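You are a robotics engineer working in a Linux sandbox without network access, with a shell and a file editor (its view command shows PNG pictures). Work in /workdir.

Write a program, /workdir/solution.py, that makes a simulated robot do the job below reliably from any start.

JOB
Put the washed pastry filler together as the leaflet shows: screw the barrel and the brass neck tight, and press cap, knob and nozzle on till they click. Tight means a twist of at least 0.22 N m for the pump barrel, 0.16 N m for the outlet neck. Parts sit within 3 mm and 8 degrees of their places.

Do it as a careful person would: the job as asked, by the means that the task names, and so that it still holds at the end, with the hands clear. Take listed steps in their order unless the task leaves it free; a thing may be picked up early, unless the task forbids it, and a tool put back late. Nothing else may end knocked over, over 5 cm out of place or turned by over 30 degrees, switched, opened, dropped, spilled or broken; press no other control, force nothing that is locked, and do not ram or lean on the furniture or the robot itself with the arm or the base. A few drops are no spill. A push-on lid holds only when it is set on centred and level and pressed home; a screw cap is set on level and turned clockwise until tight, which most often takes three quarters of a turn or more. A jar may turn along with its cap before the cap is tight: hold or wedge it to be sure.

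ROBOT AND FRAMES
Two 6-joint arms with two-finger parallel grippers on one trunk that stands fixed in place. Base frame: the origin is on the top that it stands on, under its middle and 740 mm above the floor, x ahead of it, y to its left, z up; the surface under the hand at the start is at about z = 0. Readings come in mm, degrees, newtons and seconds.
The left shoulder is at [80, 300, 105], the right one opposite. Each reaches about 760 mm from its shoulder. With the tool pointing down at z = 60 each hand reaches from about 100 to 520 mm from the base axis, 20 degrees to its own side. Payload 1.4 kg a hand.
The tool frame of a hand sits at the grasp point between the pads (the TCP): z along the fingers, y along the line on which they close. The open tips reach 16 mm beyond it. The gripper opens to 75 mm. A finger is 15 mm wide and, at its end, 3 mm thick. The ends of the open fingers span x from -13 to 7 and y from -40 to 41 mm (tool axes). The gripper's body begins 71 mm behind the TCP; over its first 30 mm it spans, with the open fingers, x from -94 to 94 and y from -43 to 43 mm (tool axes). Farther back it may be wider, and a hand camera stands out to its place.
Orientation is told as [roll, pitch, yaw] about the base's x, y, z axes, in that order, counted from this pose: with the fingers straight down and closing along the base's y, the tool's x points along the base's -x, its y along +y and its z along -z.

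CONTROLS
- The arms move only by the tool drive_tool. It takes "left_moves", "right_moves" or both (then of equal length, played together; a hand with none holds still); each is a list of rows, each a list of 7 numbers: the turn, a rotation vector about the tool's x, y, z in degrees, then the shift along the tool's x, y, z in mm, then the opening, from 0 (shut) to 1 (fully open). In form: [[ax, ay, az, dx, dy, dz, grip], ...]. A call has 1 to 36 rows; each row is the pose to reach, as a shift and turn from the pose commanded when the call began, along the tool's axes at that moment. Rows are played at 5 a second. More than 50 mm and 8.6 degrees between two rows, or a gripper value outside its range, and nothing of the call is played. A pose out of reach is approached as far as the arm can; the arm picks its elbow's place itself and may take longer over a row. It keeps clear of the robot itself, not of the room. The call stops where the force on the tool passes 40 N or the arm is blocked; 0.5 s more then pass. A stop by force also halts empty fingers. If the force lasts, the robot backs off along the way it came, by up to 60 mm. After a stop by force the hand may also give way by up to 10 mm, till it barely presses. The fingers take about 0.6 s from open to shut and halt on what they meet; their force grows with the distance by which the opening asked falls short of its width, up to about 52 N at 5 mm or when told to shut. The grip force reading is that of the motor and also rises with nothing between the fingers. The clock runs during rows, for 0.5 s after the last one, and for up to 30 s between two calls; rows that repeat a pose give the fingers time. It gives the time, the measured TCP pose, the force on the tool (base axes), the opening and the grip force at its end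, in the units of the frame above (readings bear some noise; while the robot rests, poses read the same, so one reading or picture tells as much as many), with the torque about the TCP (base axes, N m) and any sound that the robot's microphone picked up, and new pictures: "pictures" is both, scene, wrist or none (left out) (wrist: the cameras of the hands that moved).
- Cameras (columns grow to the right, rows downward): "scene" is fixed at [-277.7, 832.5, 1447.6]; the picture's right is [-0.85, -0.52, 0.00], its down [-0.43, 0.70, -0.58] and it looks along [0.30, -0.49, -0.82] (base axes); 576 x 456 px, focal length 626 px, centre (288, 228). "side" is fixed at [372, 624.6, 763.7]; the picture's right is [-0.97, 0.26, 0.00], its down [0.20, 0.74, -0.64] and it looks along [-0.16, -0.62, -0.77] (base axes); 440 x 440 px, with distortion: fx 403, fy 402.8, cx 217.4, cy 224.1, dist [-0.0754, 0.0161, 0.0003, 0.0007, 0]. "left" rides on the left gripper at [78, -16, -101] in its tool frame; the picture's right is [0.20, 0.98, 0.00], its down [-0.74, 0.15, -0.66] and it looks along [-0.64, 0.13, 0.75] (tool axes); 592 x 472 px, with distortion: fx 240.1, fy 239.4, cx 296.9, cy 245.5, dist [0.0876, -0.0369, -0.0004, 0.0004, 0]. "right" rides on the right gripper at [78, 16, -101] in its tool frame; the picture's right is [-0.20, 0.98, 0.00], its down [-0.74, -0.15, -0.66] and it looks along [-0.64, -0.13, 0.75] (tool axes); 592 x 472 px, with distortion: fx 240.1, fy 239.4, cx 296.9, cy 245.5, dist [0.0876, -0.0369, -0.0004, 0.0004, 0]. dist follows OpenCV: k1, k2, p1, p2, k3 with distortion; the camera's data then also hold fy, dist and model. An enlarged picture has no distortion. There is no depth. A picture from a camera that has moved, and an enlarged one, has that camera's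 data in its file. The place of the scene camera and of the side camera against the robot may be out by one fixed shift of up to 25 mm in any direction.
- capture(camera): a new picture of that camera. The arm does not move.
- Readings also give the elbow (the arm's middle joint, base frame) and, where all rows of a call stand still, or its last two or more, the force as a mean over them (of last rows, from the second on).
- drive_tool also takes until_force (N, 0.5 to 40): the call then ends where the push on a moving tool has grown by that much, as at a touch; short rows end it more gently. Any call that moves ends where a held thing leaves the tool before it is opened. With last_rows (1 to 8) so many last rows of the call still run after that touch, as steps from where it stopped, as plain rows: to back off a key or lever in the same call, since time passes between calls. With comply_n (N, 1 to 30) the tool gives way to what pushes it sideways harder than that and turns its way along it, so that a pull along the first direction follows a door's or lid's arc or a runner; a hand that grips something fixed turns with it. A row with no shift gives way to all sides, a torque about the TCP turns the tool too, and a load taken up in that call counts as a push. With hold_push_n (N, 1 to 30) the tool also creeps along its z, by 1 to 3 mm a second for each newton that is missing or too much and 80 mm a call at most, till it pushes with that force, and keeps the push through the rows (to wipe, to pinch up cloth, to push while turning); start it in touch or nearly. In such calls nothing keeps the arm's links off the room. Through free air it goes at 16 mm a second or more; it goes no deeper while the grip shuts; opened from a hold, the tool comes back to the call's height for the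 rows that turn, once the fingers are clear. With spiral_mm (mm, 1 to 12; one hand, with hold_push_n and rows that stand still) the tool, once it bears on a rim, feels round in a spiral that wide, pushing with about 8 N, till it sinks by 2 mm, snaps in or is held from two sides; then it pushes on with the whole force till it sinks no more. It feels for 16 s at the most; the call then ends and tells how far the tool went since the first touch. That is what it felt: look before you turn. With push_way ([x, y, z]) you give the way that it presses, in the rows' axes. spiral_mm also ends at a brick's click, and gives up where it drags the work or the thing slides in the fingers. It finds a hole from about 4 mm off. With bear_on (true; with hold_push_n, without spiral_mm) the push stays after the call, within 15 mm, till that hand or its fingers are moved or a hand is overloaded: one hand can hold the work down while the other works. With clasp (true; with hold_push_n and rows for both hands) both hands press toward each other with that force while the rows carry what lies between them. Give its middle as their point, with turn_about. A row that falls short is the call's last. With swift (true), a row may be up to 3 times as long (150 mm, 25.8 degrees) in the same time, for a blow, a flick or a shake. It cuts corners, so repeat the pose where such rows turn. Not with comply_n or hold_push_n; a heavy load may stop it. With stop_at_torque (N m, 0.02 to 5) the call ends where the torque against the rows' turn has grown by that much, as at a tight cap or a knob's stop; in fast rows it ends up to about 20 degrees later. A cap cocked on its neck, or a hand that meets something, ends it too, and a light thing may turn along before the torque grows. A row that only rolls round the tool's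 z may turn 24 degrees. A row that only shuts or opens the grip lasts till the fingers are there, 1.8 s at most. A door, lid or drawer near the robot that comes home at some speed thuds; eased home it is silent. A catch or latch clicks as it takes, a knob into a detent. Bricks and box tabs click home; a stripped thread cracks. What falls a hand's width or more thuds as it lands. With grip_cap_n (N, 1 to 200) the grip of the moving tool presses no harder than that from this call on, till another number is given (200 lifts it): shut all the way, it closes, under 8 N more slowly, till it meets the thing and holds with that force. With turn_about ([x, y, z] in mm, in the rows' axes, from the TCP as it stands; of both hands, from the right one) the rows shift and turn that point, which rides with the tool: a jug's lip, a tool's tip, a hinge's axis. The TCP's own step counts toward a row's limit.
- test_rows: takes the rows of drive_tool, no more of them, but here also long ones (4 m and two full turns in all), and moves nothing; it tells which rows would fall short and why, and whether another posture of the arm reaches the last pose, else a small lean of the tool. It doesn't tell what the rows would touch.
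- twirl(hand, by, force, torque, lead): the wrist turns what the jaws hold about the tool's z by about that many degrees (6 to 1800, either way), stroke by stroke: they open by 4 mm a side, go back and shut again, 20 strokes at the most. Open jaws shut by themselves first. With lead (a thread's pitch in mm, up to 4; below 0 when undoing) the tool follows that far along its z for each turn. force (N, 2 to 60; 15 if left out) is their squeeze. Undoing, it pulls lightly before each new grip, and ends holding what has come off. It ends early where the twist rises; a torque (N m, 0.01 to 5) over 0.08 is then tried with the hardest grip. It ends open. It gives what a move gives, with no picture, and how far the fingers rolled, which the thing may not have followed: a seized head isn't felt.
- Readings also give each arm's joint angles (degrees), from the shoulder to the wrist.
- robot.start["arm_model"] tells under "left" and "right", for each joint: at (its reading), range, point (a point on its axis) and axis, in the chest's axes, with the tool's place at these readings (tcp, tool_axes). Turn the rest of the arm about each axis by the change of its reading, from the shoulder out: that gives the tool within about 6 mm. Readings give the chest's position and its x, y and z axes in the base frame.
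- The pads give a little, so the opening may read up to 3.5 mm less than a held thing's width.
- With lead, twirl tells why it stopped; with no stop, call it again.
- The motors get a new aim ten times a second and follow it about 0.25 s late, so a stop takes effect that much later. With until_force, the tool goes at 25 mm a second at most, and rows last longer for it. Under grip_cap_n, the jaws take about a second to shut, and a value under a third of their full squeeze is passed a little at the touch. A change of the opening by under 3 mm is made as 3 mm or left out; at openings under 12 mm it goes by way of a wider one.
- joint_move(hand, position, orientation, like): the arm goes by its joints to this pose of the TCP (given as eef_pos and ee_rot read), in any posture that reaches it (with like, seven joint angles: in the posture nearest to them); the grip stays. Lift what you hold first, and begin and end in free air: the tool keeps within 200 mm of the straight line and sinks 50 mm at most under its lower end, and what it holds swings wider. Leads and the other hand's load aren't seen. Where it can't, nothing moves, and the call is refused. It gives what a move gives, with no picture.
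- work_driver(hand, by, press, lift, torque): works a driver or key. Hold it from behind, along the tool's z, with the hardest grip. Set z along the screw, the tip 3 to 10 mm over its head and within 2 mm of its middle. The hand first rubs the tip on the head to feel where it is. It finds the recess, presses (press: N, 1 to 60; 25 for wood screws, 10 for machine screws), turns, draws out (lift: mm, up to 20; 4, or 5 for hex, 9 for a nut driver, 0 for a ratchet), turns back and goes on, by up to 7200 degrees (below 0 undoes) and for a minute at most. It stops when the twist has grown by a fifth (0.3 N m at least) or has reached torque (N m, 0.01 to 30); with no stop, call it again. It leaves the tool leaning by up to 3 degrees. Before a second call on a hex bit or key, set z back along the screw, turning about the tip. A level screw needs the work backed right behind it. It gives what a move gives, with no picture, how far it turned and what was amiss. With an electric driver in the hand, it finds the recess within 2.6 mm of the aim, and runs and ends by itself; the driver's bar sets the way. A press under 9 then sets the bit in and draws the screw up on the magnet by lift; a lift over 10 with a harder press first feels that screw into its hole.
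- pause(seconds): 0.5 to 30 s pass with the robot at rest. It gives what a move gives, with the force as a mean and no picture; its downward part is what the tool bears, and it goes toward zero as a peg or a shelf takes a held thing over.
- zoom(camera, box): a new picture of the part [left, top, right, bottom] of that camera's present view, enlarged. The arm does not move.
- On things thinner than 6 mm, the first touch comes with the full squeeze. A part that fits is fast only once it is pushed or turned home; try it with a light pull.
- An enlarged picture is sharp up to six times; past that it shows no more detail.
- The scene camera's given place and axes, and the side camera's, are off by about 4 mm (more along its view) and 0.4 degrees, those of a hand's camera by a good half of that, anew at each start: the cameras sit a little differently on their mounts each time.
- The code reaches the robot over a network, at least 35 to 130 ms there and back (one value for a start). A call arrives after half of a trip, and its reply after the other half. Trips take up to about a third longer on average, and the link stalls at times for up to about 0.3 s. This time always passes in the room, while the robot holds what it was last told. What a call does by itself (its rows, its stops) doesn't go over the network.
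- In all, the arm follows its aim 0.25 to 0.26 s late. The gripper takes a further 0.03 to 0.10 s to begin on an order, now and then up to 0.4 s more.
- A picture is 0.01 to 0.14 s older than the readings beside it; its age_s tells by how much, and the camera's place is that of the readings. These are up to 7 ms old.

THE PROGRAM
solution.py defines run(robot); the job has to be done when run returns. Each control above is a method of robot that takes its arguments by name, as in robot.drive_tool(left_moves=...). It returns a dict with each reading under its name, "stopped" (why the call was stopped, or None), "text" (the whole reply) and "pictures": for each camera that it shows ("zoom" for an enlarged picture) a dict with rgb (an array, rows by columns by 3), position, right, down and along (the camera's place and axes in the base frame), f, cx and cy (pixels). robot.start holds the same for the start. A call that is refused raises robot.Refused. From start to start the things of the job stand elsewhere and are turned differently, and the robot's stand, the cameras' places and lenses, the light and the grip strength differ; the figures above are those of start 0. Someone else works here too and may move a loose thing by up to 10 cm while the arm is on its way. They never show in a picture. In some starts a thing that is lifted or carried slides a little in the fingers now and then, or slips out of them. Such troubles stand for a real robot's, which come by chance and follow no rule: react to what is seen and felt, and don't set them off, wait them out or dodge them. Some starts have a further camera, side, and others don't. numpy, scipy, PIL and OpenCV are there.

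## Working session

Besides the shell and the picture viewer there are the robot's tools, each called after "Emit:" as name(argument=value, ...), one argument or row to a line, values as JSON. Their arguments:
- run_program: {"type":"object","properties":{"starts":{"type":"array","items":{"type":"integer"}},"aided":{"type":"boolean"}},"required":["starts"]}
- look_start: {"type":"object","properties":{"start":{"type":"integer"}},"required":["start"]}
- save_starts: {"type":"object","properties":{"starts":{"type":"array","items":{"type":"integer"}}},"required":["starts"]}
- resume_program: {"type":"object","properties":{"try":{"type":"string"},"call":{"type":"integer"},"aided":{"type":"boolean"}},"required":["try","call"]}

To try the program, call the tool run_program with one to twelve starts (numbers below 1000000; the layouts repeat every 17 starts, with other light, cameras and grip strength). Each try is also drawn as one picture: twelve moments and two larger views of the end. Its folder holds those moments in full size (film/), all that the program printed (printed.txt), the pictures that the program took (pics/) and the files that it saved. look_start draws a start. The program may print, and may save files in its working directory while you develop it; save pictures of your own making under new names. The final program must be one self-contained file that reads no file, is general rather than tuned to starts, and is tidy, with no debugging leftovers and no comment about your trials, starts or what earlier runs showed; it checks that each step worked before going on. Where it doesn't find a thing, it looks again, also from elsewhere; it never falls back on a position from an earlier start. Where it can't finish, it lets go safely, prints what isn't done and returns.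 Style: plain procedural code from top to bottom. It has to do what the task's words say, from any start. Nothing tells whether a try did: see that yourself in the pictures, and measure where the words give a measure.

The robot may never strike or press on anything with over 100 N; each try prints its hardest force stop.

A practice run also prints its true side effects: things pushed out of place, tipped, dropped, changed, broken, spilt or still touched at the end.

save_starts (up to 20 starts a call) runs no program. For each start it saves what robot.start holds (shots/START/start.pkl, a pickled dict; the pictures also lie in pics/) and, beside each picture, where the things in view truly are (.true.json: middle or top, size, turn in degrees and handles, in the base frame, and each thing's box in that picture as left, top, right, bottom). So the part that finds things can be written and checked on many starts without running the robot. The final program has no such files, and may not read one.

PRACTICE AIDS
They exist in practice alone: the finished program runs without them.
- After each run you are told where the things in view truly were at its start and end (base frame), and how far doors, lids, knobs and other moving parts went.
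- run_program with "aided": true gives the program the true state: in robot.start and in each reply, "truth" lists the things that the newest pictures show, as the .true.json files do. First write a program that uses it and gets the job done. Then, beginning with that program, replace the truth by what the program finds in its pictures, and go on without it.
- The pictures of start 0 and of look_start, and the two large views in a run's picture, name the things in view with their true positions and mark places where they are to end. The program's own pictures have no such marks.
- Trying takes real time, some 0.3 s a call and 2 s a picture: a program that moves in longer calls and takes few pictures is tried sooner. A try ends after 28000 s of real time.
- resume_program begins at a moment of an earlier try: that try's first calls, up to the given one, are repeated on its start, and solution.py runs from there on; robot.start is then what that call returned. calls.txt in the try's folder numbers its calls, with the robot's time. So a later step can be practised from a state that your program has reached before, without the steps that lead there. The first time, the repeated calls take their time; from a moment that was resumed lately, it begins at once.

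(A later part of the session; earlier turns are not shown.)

```bash
cd /workdir; cat src/a_head.py src/b_shapes.py src/c_arm.py
```

```text
"""Assembles the pastry filler with two arms, guided by the hand cameras.

Lengths are in mm, angles in degrees, poses are 4 x 4 matrices. The z axis of a part runs from
the end that goes in first to the end that is on top once it is fitted.
"""
from itertools import islice, product, takewhile
from types import SimpleNamespace as Bag

import cv2
import numpy as np
from scipy.sparse.csgraph import dijkstra
from scipy.spatial import ConvexHull
from scipy.spatial.transform import Rotation

HANDS = ('left', 'right')
UP = np.array([0.0, 0.0, 1.0])


# ---------------------------------------------------------------- poses

def pose(rot=np.eye(3), at=(0, 0, 0)):
    rot, at = np.asarray(rot, float), np.asarray(at, float)
    out = np.zeros(np.broadcast_shapes(rot.shape[:-2], at.shape[:-1]) + (4, 4))
    out[..., :3, :3], out[..., :3, 3], out[..., 3, 3] = rot, at, 1
    return out


def shift(x, y, z):
    return pose(at=np.stack(np.broadcast_arrays(x, y, z), -1))


def turn(axis, angle):
    """Turn about the x, y or z axis (0, 1, 2)."""
    angle = np.radians(angle)
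    i, j = (axis + 1) % 3, (axis + 2) % 3
    out = np.zeros(np.shape(angle) + (4, 4)) + np.eye(4)
    out[..., i, i] = out[..., j, j] = np.cos(angle)
    out[..., j, i], out[..., i, j] = np.sin(angle), -np.sin(angle)
    return out


def inverse(T):
    rot = np.swapaxes(T[..., :3, :3], -1, -2)
    return pose(rot, -(rot @ T[..., :3, 3:])[..., 0])


def carry(T, points):
    return np.asarray(points, float) @ np.swapaxes(T[..., :3, :3], -1, -2) + (T[:3, 3] if T.ndim == 2 else T[..., None, :3, 3])


def screw(step):
    """Pose from a shift and a rotation vector."""
    return pose(cv2.Rodrigues(np.radians(np.array(step[3:], float)))[0], step[:3])


def unscrew(T):
    return np.r_[T[:3, 3], Rotation.from_matrix(T[:3, :3]).as_rotvec(degrees=True)]


def adjoint(T):
    """Carries a small step from the frame T to the frame in which T is given."""
    rot = T[:3, :3]
    return np.block([[rot, np.cross(T[:3, 3], rot.T).T * np.pi / 180], [0 * rot, rot]])


def length(v):
    return np.sqrt((np.asarray(v) ** 2).sum(-1))


def unit(v):
    return v / (length(v)[..., None] + 1e-12)


def angle_between(a, b):
    return np.degrees(np.arccos(np.clip((unit(a) * unit(b)).sum(-1), -1, 1)))


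# ---------------------------------------------------------------- shapes

def shape(lathes=(), solids=(), holes=(), blur=0.2):
    """lathes: (closed outline of radius and height, (x, y)); solids: corners of convex bodies;
    holes: (x, y, z of the rim, radius); blur: how closely its outline shows in a picture."""
    out = Bag(lathes=[], solids=[], holes=holes, blur=blur)
    cloud = []
    for outline, at in lathes:
        p = np.array(outline, float)
        d = np.roll(p, -1, 0) - p
        low = np.array([0, p[:, 1].min() - 30])
        grid = np.stack(np.mgrid[:2 * p[:, 0].max() + 61, :2 * np.ptp(p[:, 1]) + 121], -1) / 2 + low
        along = np.clip(((grid[:, :, None] - p) * d).sum(-1) / (d * d).sum(-1), 0, 1)
        field = length(grid[:, :, None] - p - along[..., None] * d).min(-1)
        inside = cv2.fillPoly(np.zeros(field.shape, np.uint8), [np.int32(np.round(2 * (p - low)))[:, ::-1].copy()], 1)
        out.lathes.append(Bag(p=p, d=d, n=unit(d[:, ::-1] * [1, -1]), at=np.array([*at, 0.0]), low=low, field=np.where(inside, -field, field)))
        cloud += [(at[0] + r * np.cos(a), at[1] + r * np.sin(a), z) for r, z in p for a in np.arange(12) * np.pi / 6]
    for corners in solids:
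        corners = np.array(corners, float)
        hull = ConvexHull(corners)
        normals = hull.equations[:, :3]
        edges = [[*corners[np.intersect1d(face, hull.simplices[j])], normals[i], normals[j]]
                 for i, face in enumerate(hull.simplices) for j in hull.neighbors[i] if j > i and normals[i] @ normals[j] < 0.9995]
        out.solids.append(Bag(planes=np.unique(hull.equations.round(5), axis=0), edges=np.array(edges)))
        cloud += list(corners)
    out.cloud = np.array(cloud)
    out.skin = out.cloud[ConvexHull(out.cloud).vertices]
    out.low, out.high = out.cloud.min(0), out.cloud.max(0)
    out.middle = (out.low + out.high) / 2
    out.size = length(out.cloud - out.middle).max()
    return out


def turned(outline, **more):
    return shape([(outline, (0, 0))], **more)


def block(x, y, low, high, corner=0.0):
    arc = np.radians([0, 30, 60, 90] if corner else [0])
    return [(i * (x - corner + corner * np.cos(a)), j * (y - corner + corner * np.sin(a)), z)
            for i in (-1, 1) for j in (-1, 1) for a in arc for z in (low, high)]


def holder(x, y, inner, outer, top):
    return [(inner, 12), (outer, 12), (outer, top), (inner, top)], (x, y)


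def pedestal(x, y, radius):
    return np.add(block(radius, radius, 12, 20, radius - 0.1), (x, y, 0))


IN, PUMP, OUT = -78, 12, 84
WALL = 400
BARREL_HOLDER = (-50, 70)
SHAPES = {
    'base': shape(solids=[block(121.7, 59.7, 2.3, 13.7), block(110, 30, 14, 50)],
                  holes=[(IN, 0, 50, 12.5), (PUMP, 0, 50, 20.5), (OUT, 0, 50, 12.5)]),
    'hopper board': shape([holder(-35, -85, 12.6, 15.6, 17), holder(-45, -15, 35, 38, 15), holder(35, 70, 12.5, 18.2, 23)],
                          [block(99.6, 124.6, 2.4, 11.7, 12), pedestal(20, -85, 6), pedestal(70, -85, 6), pedestal(60, -25, 16)]),
    'pump board': shape([holder(*BARREL_HOLDER, 20.8, 24, 19), holder(30, 70, 15, 18.2, 19), holder(-60, -10, 12.6, 15.8, 19), holder(5, -10, 0, 7, 21),
                         holder(-65, -85, 0, 4, 21), holder(-5, -85, 0, 18.5, 16), holder(60, -80, 0, 10, 15)], [block(104.6, 119.6, 2.4, 11.7, 12)]),
    'leaflet': shape(solids=[[(x, y, z) for x in (-211, 211) for y, z in ((-94.5, 2), (96, 2), (52, 265))]]),
    'stand': shape([([(0, 0), (56, 0), (56, 50), (42, 50), (42, 500), (0, 500)], (0, 0)), holder(60, 300, 0, 46, 85), holder(60, -300, 0, 46, 85)],
                   [np.add(block(40, 107, 0, 12), (60, y, 0)) for y in (-300, 300)]),
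    'ball': turned([(7.2 * np.sin(a), 8 - 7.2 * np.cos(a)) for a in np.linspace(0, np.pi, 13)], blur=0.7),
    'cage': turned([(9, 0), (12, 0), (12, 16), (9, 16)], solids=[block(6.5, 2, 16, 46)]),
    'gasket': turned([(11.4, 0), (19.5, 0), (19.5, 5), (11.4, 5)]),
    'barrel': turned([(15, 0), (19.1, 0), (20.1, 1), (20.1, 74), (19.1, 75), (16.2, 75), (15, 73.8)]),
    'neck': turned([(4.7, 0), (11.8, 0), (11.8, 11), (16, 11), (16, 33), (8, 33), (8, 44), (6.9, 45), (4.7, 45)]),
    'piston': turned([(0, 0), (14.4, 0), (14.4, 12.5), (4.95, 12.5), (4.95, 112.8), (3.4, 114.4), (0, 114.4)]),
    'cap': turned([(20.3, 0), (24.5, 0), (24.5, 16), (5.6, 16), (5.6, 10), (20.3, 10)]),
    'knob': turned([(5.2, 0), (11, 0), (16, 6), (16, 20), (11, 25), (0, 25), (0, 14), (5.2, 14)]),
    'nozzle': turned([(8.1, 0), (11.5, 0), (11.5, 20), (4.1, 55), (2, 55), (4, 13), (8.1, 13)]),
    'collar': turned([(12, 0), (27, 0), (27, 13), (24, 13), (24, 4), (12, 4)]),
    'hopper': turned([(9, 0), (11.2, 0), (11.2, 11), (19, 11), (19, 18), (37.9, 44), (37.9, 88), (34.6, 88), (34.6, 44), (9, 18)]),
    'cover': turned([(0, 0), (33.5, 0), (33.5, 5.8), (40.7, 5.8), (40.7, 10), (9, 10), (9, 29.5), (0, 29.5)]),
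}
# For each kind of thing: its colour and the tilts at which it can rest.
LOOKS = {'base': ('grey', [0]), 'hopper board': ('blue', [0]), 'pump board': ('blue', [0]), 'leaflet': ('grey', [0]), 'stand': ('grey', [0]),
         'collar': ('yellow', [0, 25, 155, 180]), 'gasket': ('red', [0]), 'knob': ('red', [0, 54, 90, 126, 180]), 'cage': ('green', [0, 98]),
         'neck': ('yellow', [0, 90]), 'cover': ('grey', [0, 148]), 'hopper': ('steel', [0, 52, 90, 180]), 'cap': ('black', [0, 18, 180]),
         'barrel': ('steel', [0, 90]), 'nozzle': ('white', [0, 101]), 'piston': ('grey', [0, 93]), 'ball': ('grey', [0])}
BOARDS = ('hopper board', 'pump board')
FIXTURES = ('base', *BOARDS, 'leaflet', 'stand')
NAMES = [*LOOKS, 'ball 2']


def distance_to(body, points):
    """Distance of points from a shape, in its frame; below 0 inside."""
    out = np.full(len(points), 99.0)
    for lathe in body.lathes:
        cell = 2 * np.c_[np.hypot(points[:, 0] - lathe.at[0], points[:, 1] - lathe.at[1]), points[:, 2] - lathe.low[1]]
        known = np.clip(cell + 0.5, 0, np.array(lathe.field.shape) - 1).astype(int)
        out = np.minimum(out, lathe.field[known[:, 0], known[:, 1]] + np.maximum(length(cell - known) - 1, 0) / 2)
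    for solid in body.solids:
        out = np.minimum(out, (points @ solid.planes[:, :3].T + solid.planes[:, 3]).max(1))
    return out


def hidden_by(body, points, eye):
    """Which points the shape hides from the eye, all in its frame."""
    far = length(eye - points)[:, None]
    rays = (eye - points) / far
    hit = np.zeros(len(points), bool)
    with np.errstate(all='ignore'):
        for lathe in body.lathes:
            near = length(np.cross(lathe.at + UP * lathe.p[:, 1].mean() - points, rays)) < length(lathe.p - [0, lathe.p[:, 1].mean()]).max()
            start, way = points[near] - lathe.at, rays[near]
            r0, z0, dr = lathe.p[:, 0], lathe.p[:, 1], lathe.d[:, 0]
            dz = np.where(np.abs(lathe.d[:, 1]) < 1e-3, 1e-3, lathe.d[:, 1])
            A, B, C = [(u[:, :2] * v[:, :2]).sum(1)[:, None] for u, v in ((way, way), (start, way), (start, start))]
            a, b = dz * r0 + dr * (start[:, 2:] - z0), dr * way[:, 2:]
            qa, qb, qc = dz * dz * A - b * b, dz * dz * B - a * b, dz * dz * C - a * a
            root = np.sqrt(qb * qb - qa * qc)
            for t in ((root - qb) / qa, (-root - qb) / qa):
                r, z = np.sqrt(A * t * t + 2 * B * t + C) - r0, start[:, 2:] + t * way[:, 2:] - z0
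                s = (r * dr + z * dz) / (dr * dr + dz * dz)
                hit[near] |= ((t > 0.05) & (t < far[near]) & (s >= 0) & (s <= 1) & (np.abs(r - s * dr) + np.abs(z - s * dz) < 0.05)).any(1)
        for solid in body.solids:
            slope = rays @ solid.planes[:, :3].T
            t = -(points @ solid.planes[:, :3].T + solid.planes[:, 3]) / slope
            hit |= np.maximum(np.where(slope < 0, t, 0).max(1), 0.05) < np.minimum(np.where(slope >= 0, t, np.inf).min(1), far[:, 0])
        for x, y, z, r in body.holes:
            mouth = points + rays * ((z - points[:, 2]) / rays[:, 2])[:, None]
            hit &= (length(mouth[:, :2] - (x, y)) > r) | (length(points[:, :2] - (x, y)) > r + 1) | (points[:, 2] > z)
    return hit


def edges_of(body, eye, step):
    """Points on the edges that the eye sees, their tangents and outward directions, and which lie on a contour."""
    out = []

    def ring(centre, radius):
        a = np.linspace(0, 2 * np.pi, max(16, int(2 * np.pi * radius / step)), endpoint=False)
        outward = np.c_[np.cos(a), np.sin(a), 0 * a]
        return centre + radius * outward, outward[:, [1, 0, 2]] * [-1, 1, 1], outward

    def line(a, b, outward, contour):
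        n = max(1, round(length(b - a) / step))
        ones = np.ones((n, 1))
        out.append((a + (np.arange(n)[:, None] + 0.5) / n * (b - a), ones * unit(b - a), ones * outward, np.full(n, contour)))

    for lathe in body.lathes:
        e = eye - lathe.at
        for i, (r, z) in enumerate(lathe.p):
            before, after = lathe.n[i - 1], lathe.n[i]
            if r > 0.1:
                points, tangents, outward = ring(lathe.at + z * UP, r)
                n0, n1 = before[0] * outward + before[1] * UP, after[0] * outward + after[1] * UP
                f0, f1 = ((eye - points) * n0).sum(1) > 0, ((eye - points) * n1).sum(1) > 0
                ok = (f0 != f1) | (f0 & (before @ after < 0.85))
                out.append((points[ok], tangents[ok], (n0 + n1)[ok], (f0 != f1)[ok] & (not lathe.at.any())))
            if after[0] > 0.05:
                c = (after[0] * r - after[1] * (e[2] - z)) / (after[0] * np.hypot(e[0], e[1]) + 1e-9)
                for sign in (-1, 1) if abs(c) < 1 else ():
                    a = np.arctan2(e[1], e[0]) + sign * np.arccos(c)
                    outward = np.array([np.cos(a), np.sin(a), 0])
                    start = lathe.at + r * outward + z * UP
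                    line(start, start + lathe.d[i, 0] * outward + lathe.d[i, 1] * UP, after[0] * outward + after[1] * UP, not lathe.at.any())
    for solid in body.solids:
        for a, b, n0, n1 in solid.edges:
            f0, f1 = (eye - a) @ n0 > 0, (eye - a) @ n1 > 0
            if f0 != f1 or (f0 and n0 @ n1 < 0.8):
                line(a, b, n0 + n1, f0 != f1)
    for x, y, z, r in body.holes:
        points, tangents, outward = ring(np.array([x, y, z]), r)
        out.append((points, tangents, UP - outward, np.ones(len(points), bool)))
    points, tangents, outward, contour = [np.concatenate(column) for column in zip(*out)]
    outward = unit(outward)
    ok = ~hidden_by(body, points + 0.2 * outward, eye)
    return points[ok], tangents[ok], outward[ok], contour[ok]


# ---------------------------------------------------------------- arm

LOW = np.array([-140, -88, 2, -88, -88, -118.0])
HIGH = np.array([140, 118, 175, 88, 88, 118.0])
JOINT_AXES = ((2, 1), (1, 1), (1, 1), (1, 1), (0, -1), (2, -1))
JOINT_ZERO = np.array([0, 0, 90, 90, 0, 0.0])
LINKS = (shift(0, 0, 0), shift(20, 0, 41), shift(0, 0, 264), shift(245, 0, 60), shift(0, 0, -74), shift(0, 0, 0))
FLANGE = pose(np.diag([-1, 1, -1]), (-44, 0, -166.3))
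MASSES = ((1, 1.0, (0, 0, 132)), (2, 0.6, (0, 0, 0)), (2, 0.8, (122, 0, 30)), (3, 0.8, (0, 0, -37)), (5, 0.7, (0, 0, -76)))
LAG = np.array([0.2, 0.25, 0.3, 0.55, 0.6, 0.85])

OFFSET, FOOT, MOUNT, SAG, PLAY, LOCAL = (slice(a, a + 6) for a in range(0, 36, 6))
SPREAD = np.array([1, 1, 2.5, 2.5, 2, 2.5, 8, 5, 4, 0.5, 0.5, 0.3, 2.5, 2.5, 2.5, 0.3, 0.3, 0.3,
                   0.01, 0.08, 0.4, 0.5, 0.5, 0.1, 0.11, 0.04, 0.04, 0.06, 0.1, 0.1, 0.1, 0.12, 0.15, 0.25, 0.2, 0.2])
USUAL = np.r_[np.zeros(18), 0, 0, 0.3, 0.5, 0.3, np.zeros(13)]
BACKLASH = np.array([0.11, 0.03, 0, 0.03, 0.1, 0.1])


def chain(q):
    """Frames of the six joints and of the tool, from the arm's foot."""
    frames, T = [], np.eye(4)
    for i, (axis, sign) in enumerate(JOINT_AXES):
        T = T @ LINKS[i] @ turn(axis, sign * (q[..., i] - JOINT_ZERO[i]))
        frames.append(T)
    return frames + [T @ FLANGE]


def unchain(T):
    """Joint angles that put the tool at T, seen from the arm's foot; not a number where it is too far."""
    T = T @ inverse(FLANGE)
    wrist = T[..., :3, 3]
    swing = np.degrees(np.arctan2(wrist[..., 1], wrist[..., 0]))
    M = turn(2, -swing) @ T
    pitch = np.arctan2(M[..., 0, 2], M[..., 2, 2])
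    out, up = M[..., 0, 3] + 74 * np.sin(pitch) - 20, M[..., 2, 3] + 74 * np.cos(pitch) - 41
    upper, fore, crook = 264, np.hypot(245, 60), np.degrees(np.arctan2(60, 245))
    with np.errstate(invalid='ignore'):
        bend = np.arccos((out ** 2 + up ** 2 - upper ** 2 - fore ** 2) / (2 * upper * fore))
    shoulder = np.degrees(np.arctan2(out, up) - np.arctan2(fore * np.sin(bend), upper + fore * np.cos(bend)))
    elbow = np.degrees(bend) + crook
    return np.stack([swing, shoulder, elbow, np.degrees(pitch) + 180 - shoulder - elbow,
                     np.degrees(np.arcsin(np.clip(M[..., 1, 2], -1, 1))), -np.degrees(np.arctan2(M[..., 1, 0], M[..., 1, 1]))], -1)


def weight_torques(q):
    frames = chain(q)
    out = np.zeros(q.shape)
    for link, mass, at in MASSES:
        centre = frames[link][..., :3, :3] @ np.array(at, float) + frames[link][..., :3, 3]
        for i, (axis, sign) in enumerate(JOINT_AXES[:link + 1]):
            lever, about = centre - frames[i][..., :3, 3], sign * frames[i][..., :3, axis]
            out[..., i] += 0.00981 * mass * (lever[..., 0] * about[..., 1] - lever[..., 1] * about[..., 0])
    return out


def joint_errors(w, arm, q):
    x = w.x[arm.slots]
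    return x[OFFSET] + x[SAG] * weight_torques(q) + x[PLAY] - BACKLASH * arm.way + x[LOCAL]


def foot_pose(w, arm):
    return arm.foot @ screw(w.x[arm.slots][FOOT])


def tool_pose(w, arm, q=None):
    """Where the tool truly is when the joints read q."""
    q = arm.q if q is None else q
    return foot_pose(w, arm) @ chain(q + joint_errors(w, arm, q))[-1]


def camera_pose(w, arm, q=None):
    return tool_pose(w, arm, q) @ arm.mount @ screw(w.x[arm.slots][MOUNT])


def joints_for(w, arm, T):
    """What the joints have to read for the tool to be truly at T."""
    true = unchain(inverse(foot_pose(w, arm)) @ T)
    return true - joint_errors(w, arm, true - joint_errors(w, arm, true))


def joint_room(q):
    """Degrees left before the nearest joint limit or the stretched elbow."""
    room = np.minimum(q - LOW, HIGH - q).min(-1)
    return np.nan_to_num(np.minimum(room, (q[..., 2] - 24) / 2), nan=-99)


def read(w, reply):
    """Takes in the readings of a reply. What was learnt about the old posture fades with the distance from it."""
    w.clicks += any(word in str(reply.get('heard')) for word in ('snap', 'click'))
    for arm in w.arms.values():
        rot = Rotation.from_euler('xyz', reply[arm.name + '_ee_rot'], degrees=True).as_matrix() @ FLANGE[:3, :3]
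        q = unchain(inverse(arm.foot) @ pose(rot, reply[arm.name + '_eef_pos']))
        if arm.q is not None and length(q - arm.q) > 0.12:
            keep = np.exp(-np.r_[0.2 + np.abs(q - arm.q) / 0.25, np.full(6, length(q - arm.q) / 80)])
            slots = arm.slots[PLAY.start:]
            w.x[slots] *= keep
            w.P[slots] *= keep[:, None]
            w.P[:, slots] *= keep
            w.P[slots, slots] += (1 - keep ** 2) * SPREAD[PLAY.start:] ** 2
        arm.q, arm.gap = q, reply[arm.name + '_finger_gap']
        arm.force = np.array(reply.get(arm.name + '_mean force', reply[arm.name + '_force']))
    return reply


def lens_of(shot):
    return Bag(focal=np.array([shot['f'], shot.get('fy', shot['f'])]), centre=np.array([shot['cx'], shot['cy']]),
               bend=shot.get('dist', (0, 0)), size=np.array(shot['rgb'].shape[1::-1]))


def new_world(robot):
    """All that is known: w.x holds the errors of both arms and a step for each thing, w.P their covariance."""
    spare = np.zeros(6 * len(NAMES))
    w = Bag(robot=robot, arms={}, things={}, clicks=0, base_missed=0, x=np.r_[USUAL, USUAL, spare], P=np.diag(np.r_[SPREAD, SPREAD, spare] ** 2))
    for i, name in enumerate(NAMES):
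        kind = name.rstrip(' 2')
        w.things[name] = Bag(name=name, kind=kind, body=SHAPES[kind], colour=LOOKS[kind][0], slots=np.arange(6) + 72 + 6 * i,
                             T=None, holder=None, fitted=False, fast=False, tried=[], not_at=[])
    w.base, w.things['stand'].T = w.things['base'], np.eye(4)
    for i, name in enumerate(HANDS):
        foot = pose(at=np.add(robot.start['arm_model'][name]['point'][0], robot.start['chest position']))
        w.arms[name] = Bag(name=name, foot=foot, slots=np.arange(36) + 36 * i, q=None, way=np.zeros(6), grip=1.0, load=None, cast=0)
    read(w, robot.start)
    for arm in w.arms.values():
        shot = robot.start['pictures'][arm.name]
        arm.mount = inverse(arm.foot @ chain(arm.q)[-1]) @ pose(np.c_[shot['right'], shot['down'], shot['along']], shot['position'])
        arm.mount = screw(unscrew(arm.mount))
        arm.lens, arm.aim, arm.lead = lens_of(shot), arm.q, np.zeros(6)
    return w
```

```bash
cd /workdir; cat src/d_see.py
```

```text
# ---------------------------------------------------------------- seeing

FINGER = [(x, y, z) for z, back, thick in ((16, -4.4, 2.8), (-12, -29, 7.4)) for x in (back, 7) for y in (0, thick)]
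ROOT = [(x, y, z) for z, back, thick in ((-12, -29, 7.4), (-50, -73, 24), (-60, -98, 24)) for x in (back, 7) for y in (0, thick)]
FINGERS = [shape(solids=[np.multiply(FINGER, (1, side, 1))]) for side in (1, -1)]
ROOTS = [shape(solids=[np.multiply(ROOT, (1, side, 1))]) for side in (1, -1)]
PALM = shape(solids=[[(x, y, z) for x in (-100, 14) for y in (-64, 64) for z in (-54, -140)]])
# The middle and the spread of log(red / green) and log(blue / green), and the range of the brightness.
COLOURS = {
    'grey': ((0, -0.02), (0.18, 0.27), (-20, 200)),
    'steel': ((0, -0.02), (0.18, 0.27), (-20, 200)),
    'white': ((0.02, -0.06), (0.15, 0.22), (33, 200)),
    'black': ((0.02, -0.04), (0.18, 0.24), (-20, 54)),
    'dark': ((0.15, -0.15), (0.5, 0.5), (-20, 60)),
    'blue': ((-0.38, 0.34), (0.22, 0.22), (-20, 200)),
    'red': ((1.15, -0.2), (0.55, 0.5), (-20, 200)),
    'green': ((-0.7, -0.65), (0.65, 0.55), (-20, 200)),
    'yellow': ((0.3, -1.6), (0.35, 0.95), (-20, 200)),
}
BOARD_BLUE = (-0.34, 0.31)
# A standing barrel mirrors the ground, so that only its upper part shows the colour of steel.
BARREL_TOP = turned([(0, 45), (20.1, 45), (20.1, 75), (0, 75)])


def picture(w, arm, box=None):
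    """A picture from the arm's camera: the whole view, or a box of it enlarged."""
    reply = w.robot.capture(camera=arm.name) if box is None else w.robot.zoom(camera=arm.name, box=[int(v) for v in box])
    shot = reply['pictures'][arm.name if box is None else 'zoom']
    keep_state(w, arm, shot)  #DEV
    rgb = cv2.GaussianBlur(shot['rgb'].astype(np.float32) / 255, (0, 0), 0.7)
    levels = np.log(rgb + 0.02)
    chroma = levels[..., ::2] - levels[..., 1:2]
    off_blue = chroma[::4, ::4].reshape(-1, 2) - BOARD_BLUE
    board = length(off_blue) < 0.25
    if board.mean() > 0.03:
        arm.cast = np.median(off_blue[board], 0).astype(np.float32)
    return Bag(arm=arm, q=arm.q, gap=arm.gap, lens=lens_of(shot), pose=camera_pose(w, arm), lab=cv2.cvtColor(rgb, cv2.COLOR_RGB2Lab),
               rgb8=(rgb * 255).round().astype(np.uint8),  #DEV
               chroma=(chroma - arm.cast).astype(np.float16), colour=None)


def project(lens, points):
    """Pixels of points in the camera's frame, and which of them are in the picture."""
    flat = points[..., :2] / np.maximum(points[..., 2:], 1)
    square = np.minimum((flat ** 2).sum(-1, keepdims=True), 2.6)
    pixels = lens.centre + lens.focal * flat * (1 + square * (lens.bend[0] + square * lens.bend[1]))
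    return pixels, (points[..., 2] > 20) & (pixels > 3).all(-1) & (pixels < lens.size - 3).all(-1)


def sample(image, pixels):
    flat = (pixels - 0.5).astype(np.float32).reshape(-1, 2)
    flat = np.resize(flat, (len(flat) // 1000 + 1, 1000, 2))
    out = cv2.remap(image, flat, None, cv2.INTER_LINEAR, borderMode=cv2.BORDER_REPLICATE)
    return out.reshape(-1, *image.shape[2:])[:pixels.size // 2].reshape(pixels.shape[:-1] + image.shape[2:])


def tint(pic, colour):
    """How well each pixel has the colour, from 0 to 1."""
    if pic.colour != colour:
        middle, spread, (dark, bright) = map(np.float32, COLOURS[colour])
        off = np.minimum(length((np.maximum(pic.chroma, -1.6) - middle) / spread), 3)
        light = pic.lab[..., 0]
        pic.colour = colour
        pic.tint = np.clip((light - dark) / 12, 0, 1) * np.clip((bright - light) / 12, 0, 1) / (1 + off ** 12)
    return pic.tint


def hand_shapes(tool, gap):
    sides = [tool @ shift(0, side * gap / 2, 0) for side in (1, -1)]
    return [*zip(FINGERS, sides), *zip(ROOTS, sides), (PALM, tool)]


def in_front(blockers, points):
    """Which points, in the camera's frame, are hidden by the blockers."""
    hit = np.zeros(len(points), bool)
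    for body, T in blockers:
        middle = carry(T, body.middle)
        near = ~hit & (length(np.cross(unit(points), middle)) < body.size) & (length(points) > length(middle) - body.size)
        if near.any():
            back = inverse(T)
            hit[near] = hidden_by(body, carry(back, points[near]), back[:3, 3])
    return hit


def visible_edges(pic, body, T, blockers):
    """The edge points of a shape in a picture, and how a small step of the shape moves them outward."""
    eye = inverse(T)[:3, 3]
    scale = pic.lens.focal[0] / length(eye - body.middle)
    step = max(4 / scale, min(body.size / 25, 5))
    points, tangents, outward, contour = edges_of(body, eye, step)
    pixels, ok = project(pic.lens, carry(T, points))
    ok[ok] = ~in_front(blockers, carry(T, points[ok] + 0.5 * outward[ok]))
    points, pixels = points[ok], pixels[ok]
    slopes = np.stack([project(pic.lens, carry(T, points + 0.01 * axis))[0] - pixels for axis in np.eye(3)], -1) * 100
    normals = unit(np.einsum('nij,nj->ni', slopes, tangents[ok]))[:, ::-1] * [-1, 1]
    pull = np.einsum('ni,nij->nj', normals, slopes)
    sign = np.where((pull * outward[ok]).sum(1) < 0, -1, 1)[:, None]
    return Bag(pixels=pixels, normals=normals * sign, weight=np.where(contour[ok], 1, 0.4), contour=contour[ok], scale=scale,
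               share=min(1, ok.sum() / min(len(ok), 500 / step)),
               slope=np.c_[pull, np.cross(points, pull) * np.pi / 180] * sign)


def edge_marks(pic, edges, reach, colour):
    """Offsets and strengths of the clearest edges along each normal that have the colour on their inner side."""
    offsets = np.arange(-reach - 3, reach + 4.0)
    spots = edges.pixels[:, None] + offsets[:, None] * edges.normals[:, None]
    aside = 1.5 * edges.normals[:, None, ::-1] * [-1, 1]
    values = (sample(pic.lab, spots - aside) + sample(pic.lab, spots) + sample(pic.lab, spots + aside)) / 3
    change = length(values[:, 3:-1] - values[:, 1:-3])
    a, b, c = change[:, :-2], change[:, 1:-1], change[:, 2:]
    strength = np.where((b >= a) & (b > c), b * b / (b * b + (9 if colour in ('blue', 'steel') else 25)), 0)
    strength *= np.maximum(0.25 + 0.75 * sample(tint(pic, colour), spots[:, :-6] + 0.5 * edges.normals[:, None]), 0.7 * (colour == 'steel'))
    places = offsets[3:-3] + 0.5 * (a - c) / np.minimum(a - 2 * b + c, -1e-6)
    best = np.argsort(-strength, axis=1)[:, :3 + reach // 10]
    return np.take_along_axis(places, best, 1), np.take_along_axis(strength, best, 1)


def fit(pic, body, colour, T, doubt, blockers, start=None):
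    """Lays the edges of a shape that is expected at T, with the covariance doubt, on those of the picture.

    Returns the step from T, the information that the picture gives on it, and how well the edges agree."""
    step, firmness, rng = np.zeros(6) if start is None else unscrew(inverse(T) @ start), np.linalg.inv(doubt), np.random.default_rng(0)
    for stage in range(start is not None, 3):
        edges = visible_edges(pic, body, T @ screw(step), blockers)
        if len(edges.pixels) < 12:
            return Bag(step=step, match=0, share=0, surprise=0)
        J, fine = edges.slope, max(0.6, body.blur * edges.scale)
        spread = np.percentile(np.sqrt(((J @ doubt) * J).sum(1)), 85) if stage == 0 else 2.5 * fine / stage
        places, strength = edge_marks(pic, edges, int(np.clip(2.8 * spread + 2 * fine, 4, 70)), colour)
        tries = np.zeros((1, 6))
        if spread > 3 * fine:
            tries = np.r_[tries, rng.multivariate_normal(np.zeros(6), doubt, int(min(60, 4 * spread / fine)))]
        for blur in np.geomspace(max(fine, 0.45 * spread), fine, 12 if len(tries) > 1 else 5):
            misses = places - (tries @ J.T)[..., None]
            likely = strength * np.exp(-0.5 * (misses / blur) ** 2)
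            share = likely / (likely.sum(-1, keepdims=True) + 0.25) * edges.weight[:, None] / (6 * blur * blur)
            information = (J.T * share.sum(-1)[:, None]) @ J
            tries = np.linalg.solve(information + firmness, ((share * places).sum(-1) @ J - firmness @ step)[..., None])[..., 0]
        agree = (strength * np.exp(-0.5 * ((places - (tries @ J.T)[..., None]) / (1.5 * fine)) ** 2)).max(-1) @ edges.weight
        best = np.argmax(agree - (((tries + step) @ firmness) * (tries + step)).sum(1))
        step = step + tries[best]
        if len(tries) == 1 and np.abs(J @ tries[0]).max() < 2 * fine:
            break
    return Bag(step=step, information=information[best], match=agree[best] / edges.weight.sum(), share=edges.share,
               surprise=step @ firmness @ step)


def tool_slopes(w, arm, camera=False):
    """How the tool or the camera moves, in the world, with each unknown of its arm."""
    foot = foot_pose(w, arm)
    frames = chain(arm.q + joint_errors(w, arm, arm.q))
    joints = np.array([sign * adjoint(foot @ frame)[:, 3 + axis] for frame, (axis, sign) in zip(frames, JOINT_AXES)]).T
    return np.c_[joints, adjoint(foot), camera * adjoint(camera_pose(w, arm)), joints * weight_torques(arm.q), joints, joints]


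def place_of(w, thing):
    """The pose of a thing in the world. Its own T is told from the hand that holds it, or from the base once it is fitted."""
    return tool_pose(w, thing.holder) @ thing.T if thing.holder else w.base.T @ thing.T if thing.fitted else thing.T


def placed(w):
    """The things whose poses are known."""
    return [t for t in w.things.values() if t.T is not None and not (t.fitted and w.base.T is None)]


def middle_of(w, thing):
    return carry(place_of(w, thing), thing.body.middle)


def spread_about(frame, spread):
    """Covariance of a pose that is unsure by so much along and about the axes of a frame on it."""
    return adjoint(frame) @ np.diag(np.square(np.array(spread, float))) @ adjoint(frame).T


def about_middle(body, spread):
    return spread_about(pose(at=body.middle), spread)


def put(w, thing, T, spread, holder=None, fitted=False):
    """Believes a thing to be at T, apart from all that was known before."""
    thing.T, thing.holder, thing.fitted = T, holder, fitted
    w.P[thing.slots] = w.P[:, thing.slots] = 0
    unsettle(w, thing, spread)


def unsettle(w, thing, spread):
    """Adds doubt to a thing's pose: along its own axes, or along the tool's at the pads if it is held."""
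    frame = inverse(thing.T) @ shift(0, 0, 8) if thing.holder else pose(at=thing.body.middle)
    w.P[np.ix_(thing.slots, thing.slots)] += spread_about(frame, spread)


def blockers_of(w, pic, thing):
    """What may hide a thing: shapes and their poses in the camera's frame."""
    back = inverse(pic.pose)
    out = hand_shapes(inverse(pic.arm.mount @ screw(w.x[pic.arm.slots][MOUNT])), pic.gap)
    other = w.arms[HANDS[pic.arm.name == 'left']]
    if pic.q is pic.arm.q:
        out += hand_shapes(back @ tool_pose(w, other), other.gap)
    return out + [(t.body, back @ place_of(w, t)) for t in placed(w) if t is not thing]


def expect(w, pic, thing, alone):
    """The pose of a thing in the camera's frame, how it hangs on the unknowns, and its covariance."""
    A = np.zeros((6, len(w.x)))
    A[:, thing.slots] = np.eye(6)
    T = place_of(w, thing)
    if not alone:
        pic.pose = camera_pose(w, pic.arm)
        A[:, pic.arm.slots] -= adjoint(inverse(T)) @ tool_slopes(w, pic.arm, camera=True)
        if thing.holder:
            A[:, thing.holder.slots] += adjoint(inverse(T)) @ tool_slopes(w, thing.holder)
        if thing.fitted:
            A[:, w.base.slots] += adjoint(inverse(thing.T))
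    return inverse(pic.pose) @ T, A, A @ w.P @ A.T + about_middle(thing.body, [1.2 if alone else 0.2] * 3 + [12 / thing.body.size] * 3)


def learn(w, A, doubt, found):
    """Kalman update of the arms' errors and the things' poses from one fit."""
    link = w.P @ A.T
    w.x += link @ np.linalg.solve(doubt, found.step)
    w.P -= link @ np.linalg.solve(np.eye(6) + found.information @ doubt, found.information) @ link.T
    w.P = (w.P + w.P.T) / 2
    for thing in w.things.values():
        if thing.T is not None:
            thing.T = thing.T @ screw(w.x[thing.slots])
        w.x[thing.slots] = 0


def follow(w, pic, thing, alone=False, least=0.36, start=None):
    """Fits one thing in a picture and, if it agrees, learns from it: about the thing alone, or about the arms as well."""
    T, A, doubt = expect(w, pic, thing, alone)
    found = fit(pic, thing.body, thing.colour, T, doubt, blockers_of(w, pic, thing), start)
    found.in_view = found.share > 0.35
    found.good = found.in_view and found.match > least and found.surprise < 40
    if found.good:
        learn(w, A, doubt, found)
        pic.pose = pic.pose if alone else camera_pose(w, pic.arm)
    return found


def follow_fingers(w, pic):
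    """Learns how the camera sits on the hand from the fingers in its picture."""
    for side in (0, 1):
        hand = blockers_of(w, pic, None)[:5]
        body, T = hand.pop(side)
        A = np.zeros((6, len(w.x)))
        A[:, pic.arm.slots[MOUNT]] = -adjoint(inverse(T))
        doubt = A @ w.P @ A.T + about_middle(body, [0.2] * 3 + [0.5] * 3)
        found = fit(pic, body, 'dark', T, doubt, hand)
        DEV.fits.append(found)  #DEV
        if found.match > 0.4:
            learn(w, A, doubt, found)


# ---------------------------------------------------------------- finding

def ground_at(w, xy):
    """Height of the table, or of the board or base that stands on it."""
    heights = np.array([0, 12, 14, 20, 50.0])
    points = np.c_[np.tile(xy[:2], (len(heights), 1)), heights - 1]
    inside = [(carry(inverse(t.T), points) @ solid.planes[:, :3].T + solid.planes[:, 3]).max(1) < 0
              for t in map(w.things.get, FIXTURES[:3]) if t.T is not None for solid in t.body.solids]
    return (heights * np.any(inside, 0)).max()


def at_rest(w, body, rot, xy):
    """The pose of a shape that is turned by rot and rests on the ground with its middle at xy."""
    T = rot @ pose(at=-body.middle)
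    return shift(xy[0], xy[1], ground_at(w, xy) - carry(T, body.cloud)[:, 2].min()) @ T


def propped(w, body, T):
    """The pose of a shape that leans on the edge of what it partly covers at T, in a list; an empty one if it covers no edge."""
    middle = carry(T, body.middle)
    feet = carry(T, body.skin[::3]) - middle
    ground = np.array([ground_at(w, middle + foot) for foot in feet])
    a, b, level = np.linalg.lstsq(np.c_[feet[:, :2], np.ones(len(feet))], ground, rcond=None)[0]
    lean = pose(at=middle + (level - ground_at(w, middle)) * UP) @ screw([0, 0, 2, *np.degrees(np.arctan([1.3 * b, -1.3 * a])), 0])
    return [lean @ pose(at=-middle) @ T] * bool(np.ptp(ground))


def upside_down(body, T):
    return T @ pose(at=body.middle) @ turn(1, 180) @ pose(at=-body.middle)


def colour_map(w, pic, thing, points, unknown=0.3):
    """How well the picture shows the thing's colour at these points of the world."""
    local = carry(inverse(pic.pose), points.reshape(-1, 3))
    pixels, ok = project(pic.lens, local)
    values = np.full(len(local), unknown, np.float32)
    values[ok] = sample(tint(pic, thing.colour), pixels[ok])
    ok &= values > 0.3
    grounds = [SHAPES[name] for name in FIXTURES[thing.colour in ('grey', 'steel', 'white'):3]]
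    blockers = [(body, T) for body, T in blockers_of(w, pic, thing) if not any(body is ground for ground in grounds)]
    values[np.nonzero(ok)[0][in_front(blockers, 3 * local[ok])]] = unknown
    return values.reshape(points.shape[:-1])


def stencil(pic, body, T, points):
    """Weights over a grid of points: the mean inside the shape's silhouette less the mean round it."""
    if body is SHAPES['barrel'] and abs(T[2, 2]) > 0.9:
        body, T = BARREL_TOP, T if T[2, 2] > 0 else upside_down(body, T)
    back = inverse(T)
    eye = carry(back, pic.pose[:3, 3])
    inside = hidden_by(body, 2 * carry(back, points.reshape(-1, 3)) - eye, eye).reshape(points.shape[:-1]).astype(np.float32)
    round_it = cv2.dilate(inside, np.ones((5, 5))) - inside
    return inside / max(inside.sum(), 1) - round_it / max(round_it.sum(), 1)


def grid_round(xy, level, cell, count):
    steps = np.arange(-count, count + 1) * cell
    return np.stack(np.broadcast_arrays(xy[0] + steps[:, None], xy[1] + steps, level), -1)


def best_views(w, pics, point, count):
    """The pictures that show a point largest, with nothing known in front of it."""
    pics = sorted(pics, key=lambda pic: length(pic.pose[:3, 3] - point) ** 2 / pic.lens.focal[0] / max(pic.pose[2, 3] - point[2], 1))
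    local = [carry(inverse(pic.pose), [point]) for pic in pics]
    return list(islice((pic for pic, at in zip(pics, local) if project(pic.lens, at)[1][0] and not in_front(blockers_of(w, pic, None)[:5], at)[0]), count))


def seeds(w, thing, pics, spots, radius):
    """Patches near the spots, of the thing's colour and about its size, on which the pictures agree; clearest first."""
    body, spots, out = thing.body, np.array(spots)[:, :2], []
    cell = max(3.5, body.size / 12)
    blur = max(min(body.high[0], 0.4 * body.size) * 0.6, 4.5) / cell
    for level in {'barrel': (25, 81), 'hopper': (40, 90), 'ball': (12, 27)}.get(thing.kind, [20]):
        points = grid_round((spots.min(0) + spots.max(0)) / 2, level, cell, int((np.ptp(spots, axis=0).max() / 2 + radius) / cell))
        maps = np.array([colour_map(w, pic, thing, points, np.nan) for pic in pics])
        values = np.nansum(maps, 0) / (np.isfinite(maps).sum(0) + 0.6)
        blob = cv2.GaussianBlur(values, (0, 0), blur) - cv2.GaussianBlur(values, (0, 0), 3 * blur)
        peaks = (blob > 0.08) & (blob == cv2.dilate(blob, np.ones((int(5 * blur) | 1,) * 2)))
        free = [distance_to(t.body, carry(inverse(place_of(w, t)), points[peaks])) > (30 if t.name == 'stand' and not thing.tried else 3)
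                for t in placed(w) if t.name not in FIXTURES[:3]]
        free += [length(points[peaks][:, :2] - place[:2]) > 25 for place in thing.not_at]
        free.append(np.abs(points[peaks][:, None, :2] - spots).max(2).min(1) <= radius)
        out += list(zip(blob[peaks] * np.all(free, 0), points[peaks]))
    return [at for score, at in sorted(out, key=lambda seed: -seed[0]) if score]


def guesses(w, thing, pics, spots, radius):
    """Resting poses whose silhouettes cover patches of the thing's colour, best first."""
    body, cell, out = thing.body, thing.body.size / 9, []
    rests = [turn(2, yaw) @ turn(1, tilt) for tilt in LOOKS[thing.kind][1]
             for yaw in (range(0, 360, 15 if body.size > 55 else 30) if tilt % 180 or body.solids else [0])]
    for at in seeds(w, thing, pics, spots, radius)[:min(30, 6 + 150 // len(rests) + 12 * (thing.kind == 'barrel'))]:
        window = grid_round(at, at[2], cell, 22)
        views = [(pic, colour_map(w, pic, thing, window)) for pic in best_views(w, pics, at, 3)]
        for rot in rests if views else ():
            T = at_rest(w, body, rot, at)
            scores = sum(cv2.matchTemplate(values, stencil(pic, body, T, window[8:-8, 8:-8]), cv2.TM_CCORR) for pic, values in views)
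            best = np.unravel_index(scores.argmax(), scores.shape)
            out.append((scores[best] / (len(views) + 0.2), at_rest(w, body, rot, at[:2] + (np.array(best) - 8) * cell)))
    return sorted(out, key=lambda guess: -guess[0])


def agreement(w, thing, pics):
    """Fits the thing in the pictures. Says how well edges and colour agree there, from 0 to about 1."""
    body, marks, trust = thing.body, [], 0.75 if thing.colour == 'steel' else 0.5
    for pic in pics:
        found = follow(w, pic, thing, alone=True, least=0.25)
        if found.in_view:
            at = middle_of(w, thing)
            window = grid_round(at, at[2], body.size / 9, 14)
            cover = (colour_map(w, pic, thing, window) * stencil(pic, body, place_of(w, thing), window)).sum()
            marks.append((found.share, (trust * found.match + (1 - trust) * cover) * (1 if found.surprise < 40 else 0.5)))
    return sum(share * mark for share, mark in marks) / (sum(share for share, _ in marks) + 0.15)


def best_of(w, thing, poses, pics, spread, least):
    """Fits the thing from each of the poses and believes the best. Returns how well it was seen, or 0 and forgets it."""
    best = (least, None)
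    for T in poses:
        views = pics if thing.name in FIXTURES else best_views(w, pics, carry(T, thing.body.middle), 4)
        put(w, thing, T, spread)
        agreement(w, thing, views)
        put(w, thing, thing.T, np.divide(spread, 3))
        best = max(best, (agreement(w, thing, views), thing.T), key=lambda pair: pair[0])
    put(w, thing, best[1], np.divide(spread, 2.5))
    return 0 if best[1] is None else best[0]


def find(w, thing, pics, spots, radius, least=0.35):
    """Looks for a thing round some spots of the table."""
    put(w, thing, None, [0] * 6)
    body, poses = thing.body, []
    for score, T in guesses(w, thing, pics, spots, radius):
        alike = [other for other in poses if length(carry(T, body.middle) - carry(other, body.middle)) < body.size / 2]
        same = [other for other in alike if angle_between(T[:3, :3].T, other[:3, :3].T).max() < 20]
        if score > 0.15 and len(poses) < 10 and len(alike) < 5 and not same:
            poses.append(T)
    if thing.name in FIXTURES:
        return best_of(w, thing, poses, pics, [10, 10, 8, 3, 3, 6], least)
    if thing.kind == 'barrel' and len(spots) > 1 and not thing.not_at and w.things['pump board'].T is not None:
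        poses.append(w.things['pump board'].T @ shift(*BARREL_HOLDER, 12.5))
    poses += [leaning for T in poses[:3] for leaning in propped(w, body, T) if thing.kind != 'ball']
    return best_of(w, thing, poses, pics, [4, 4, 5, 11, 11, 25], least)


def ribs(w, pics, thing):
    """How much more ribbed the upper half of the barrel looks than its lower half."""
    total = 0
    for pic in pics:
        T = inverse(pic.pose) @ thing.T
        eye = inverse(T)[:3, 3]
        a, z = np.meshgrid(np.arctan2(eye[1], eye[0]) + np.radians(np.arange(-50, 51, 2)), np.r_[20:33:2, 43:56:2])
        pixels, ok = project(pic.lens, carry(T, np.stack([20 * np.cos(a), 20 * np.sin(a), z], -1).reshape(-1, 3)))
        light = sample(pic.lab, pixels)[:, 0].reshape(a.shape)
        rough = np.median(np.abs(2 * light[:, 3:-3] - light[:, :-6] - light[:, 6:]), 1)
        total += ok.all() * np.log((np.median(rough[7:]) + 0.5) / (np.median(rough[:7]) + 0.5))
    return total
```

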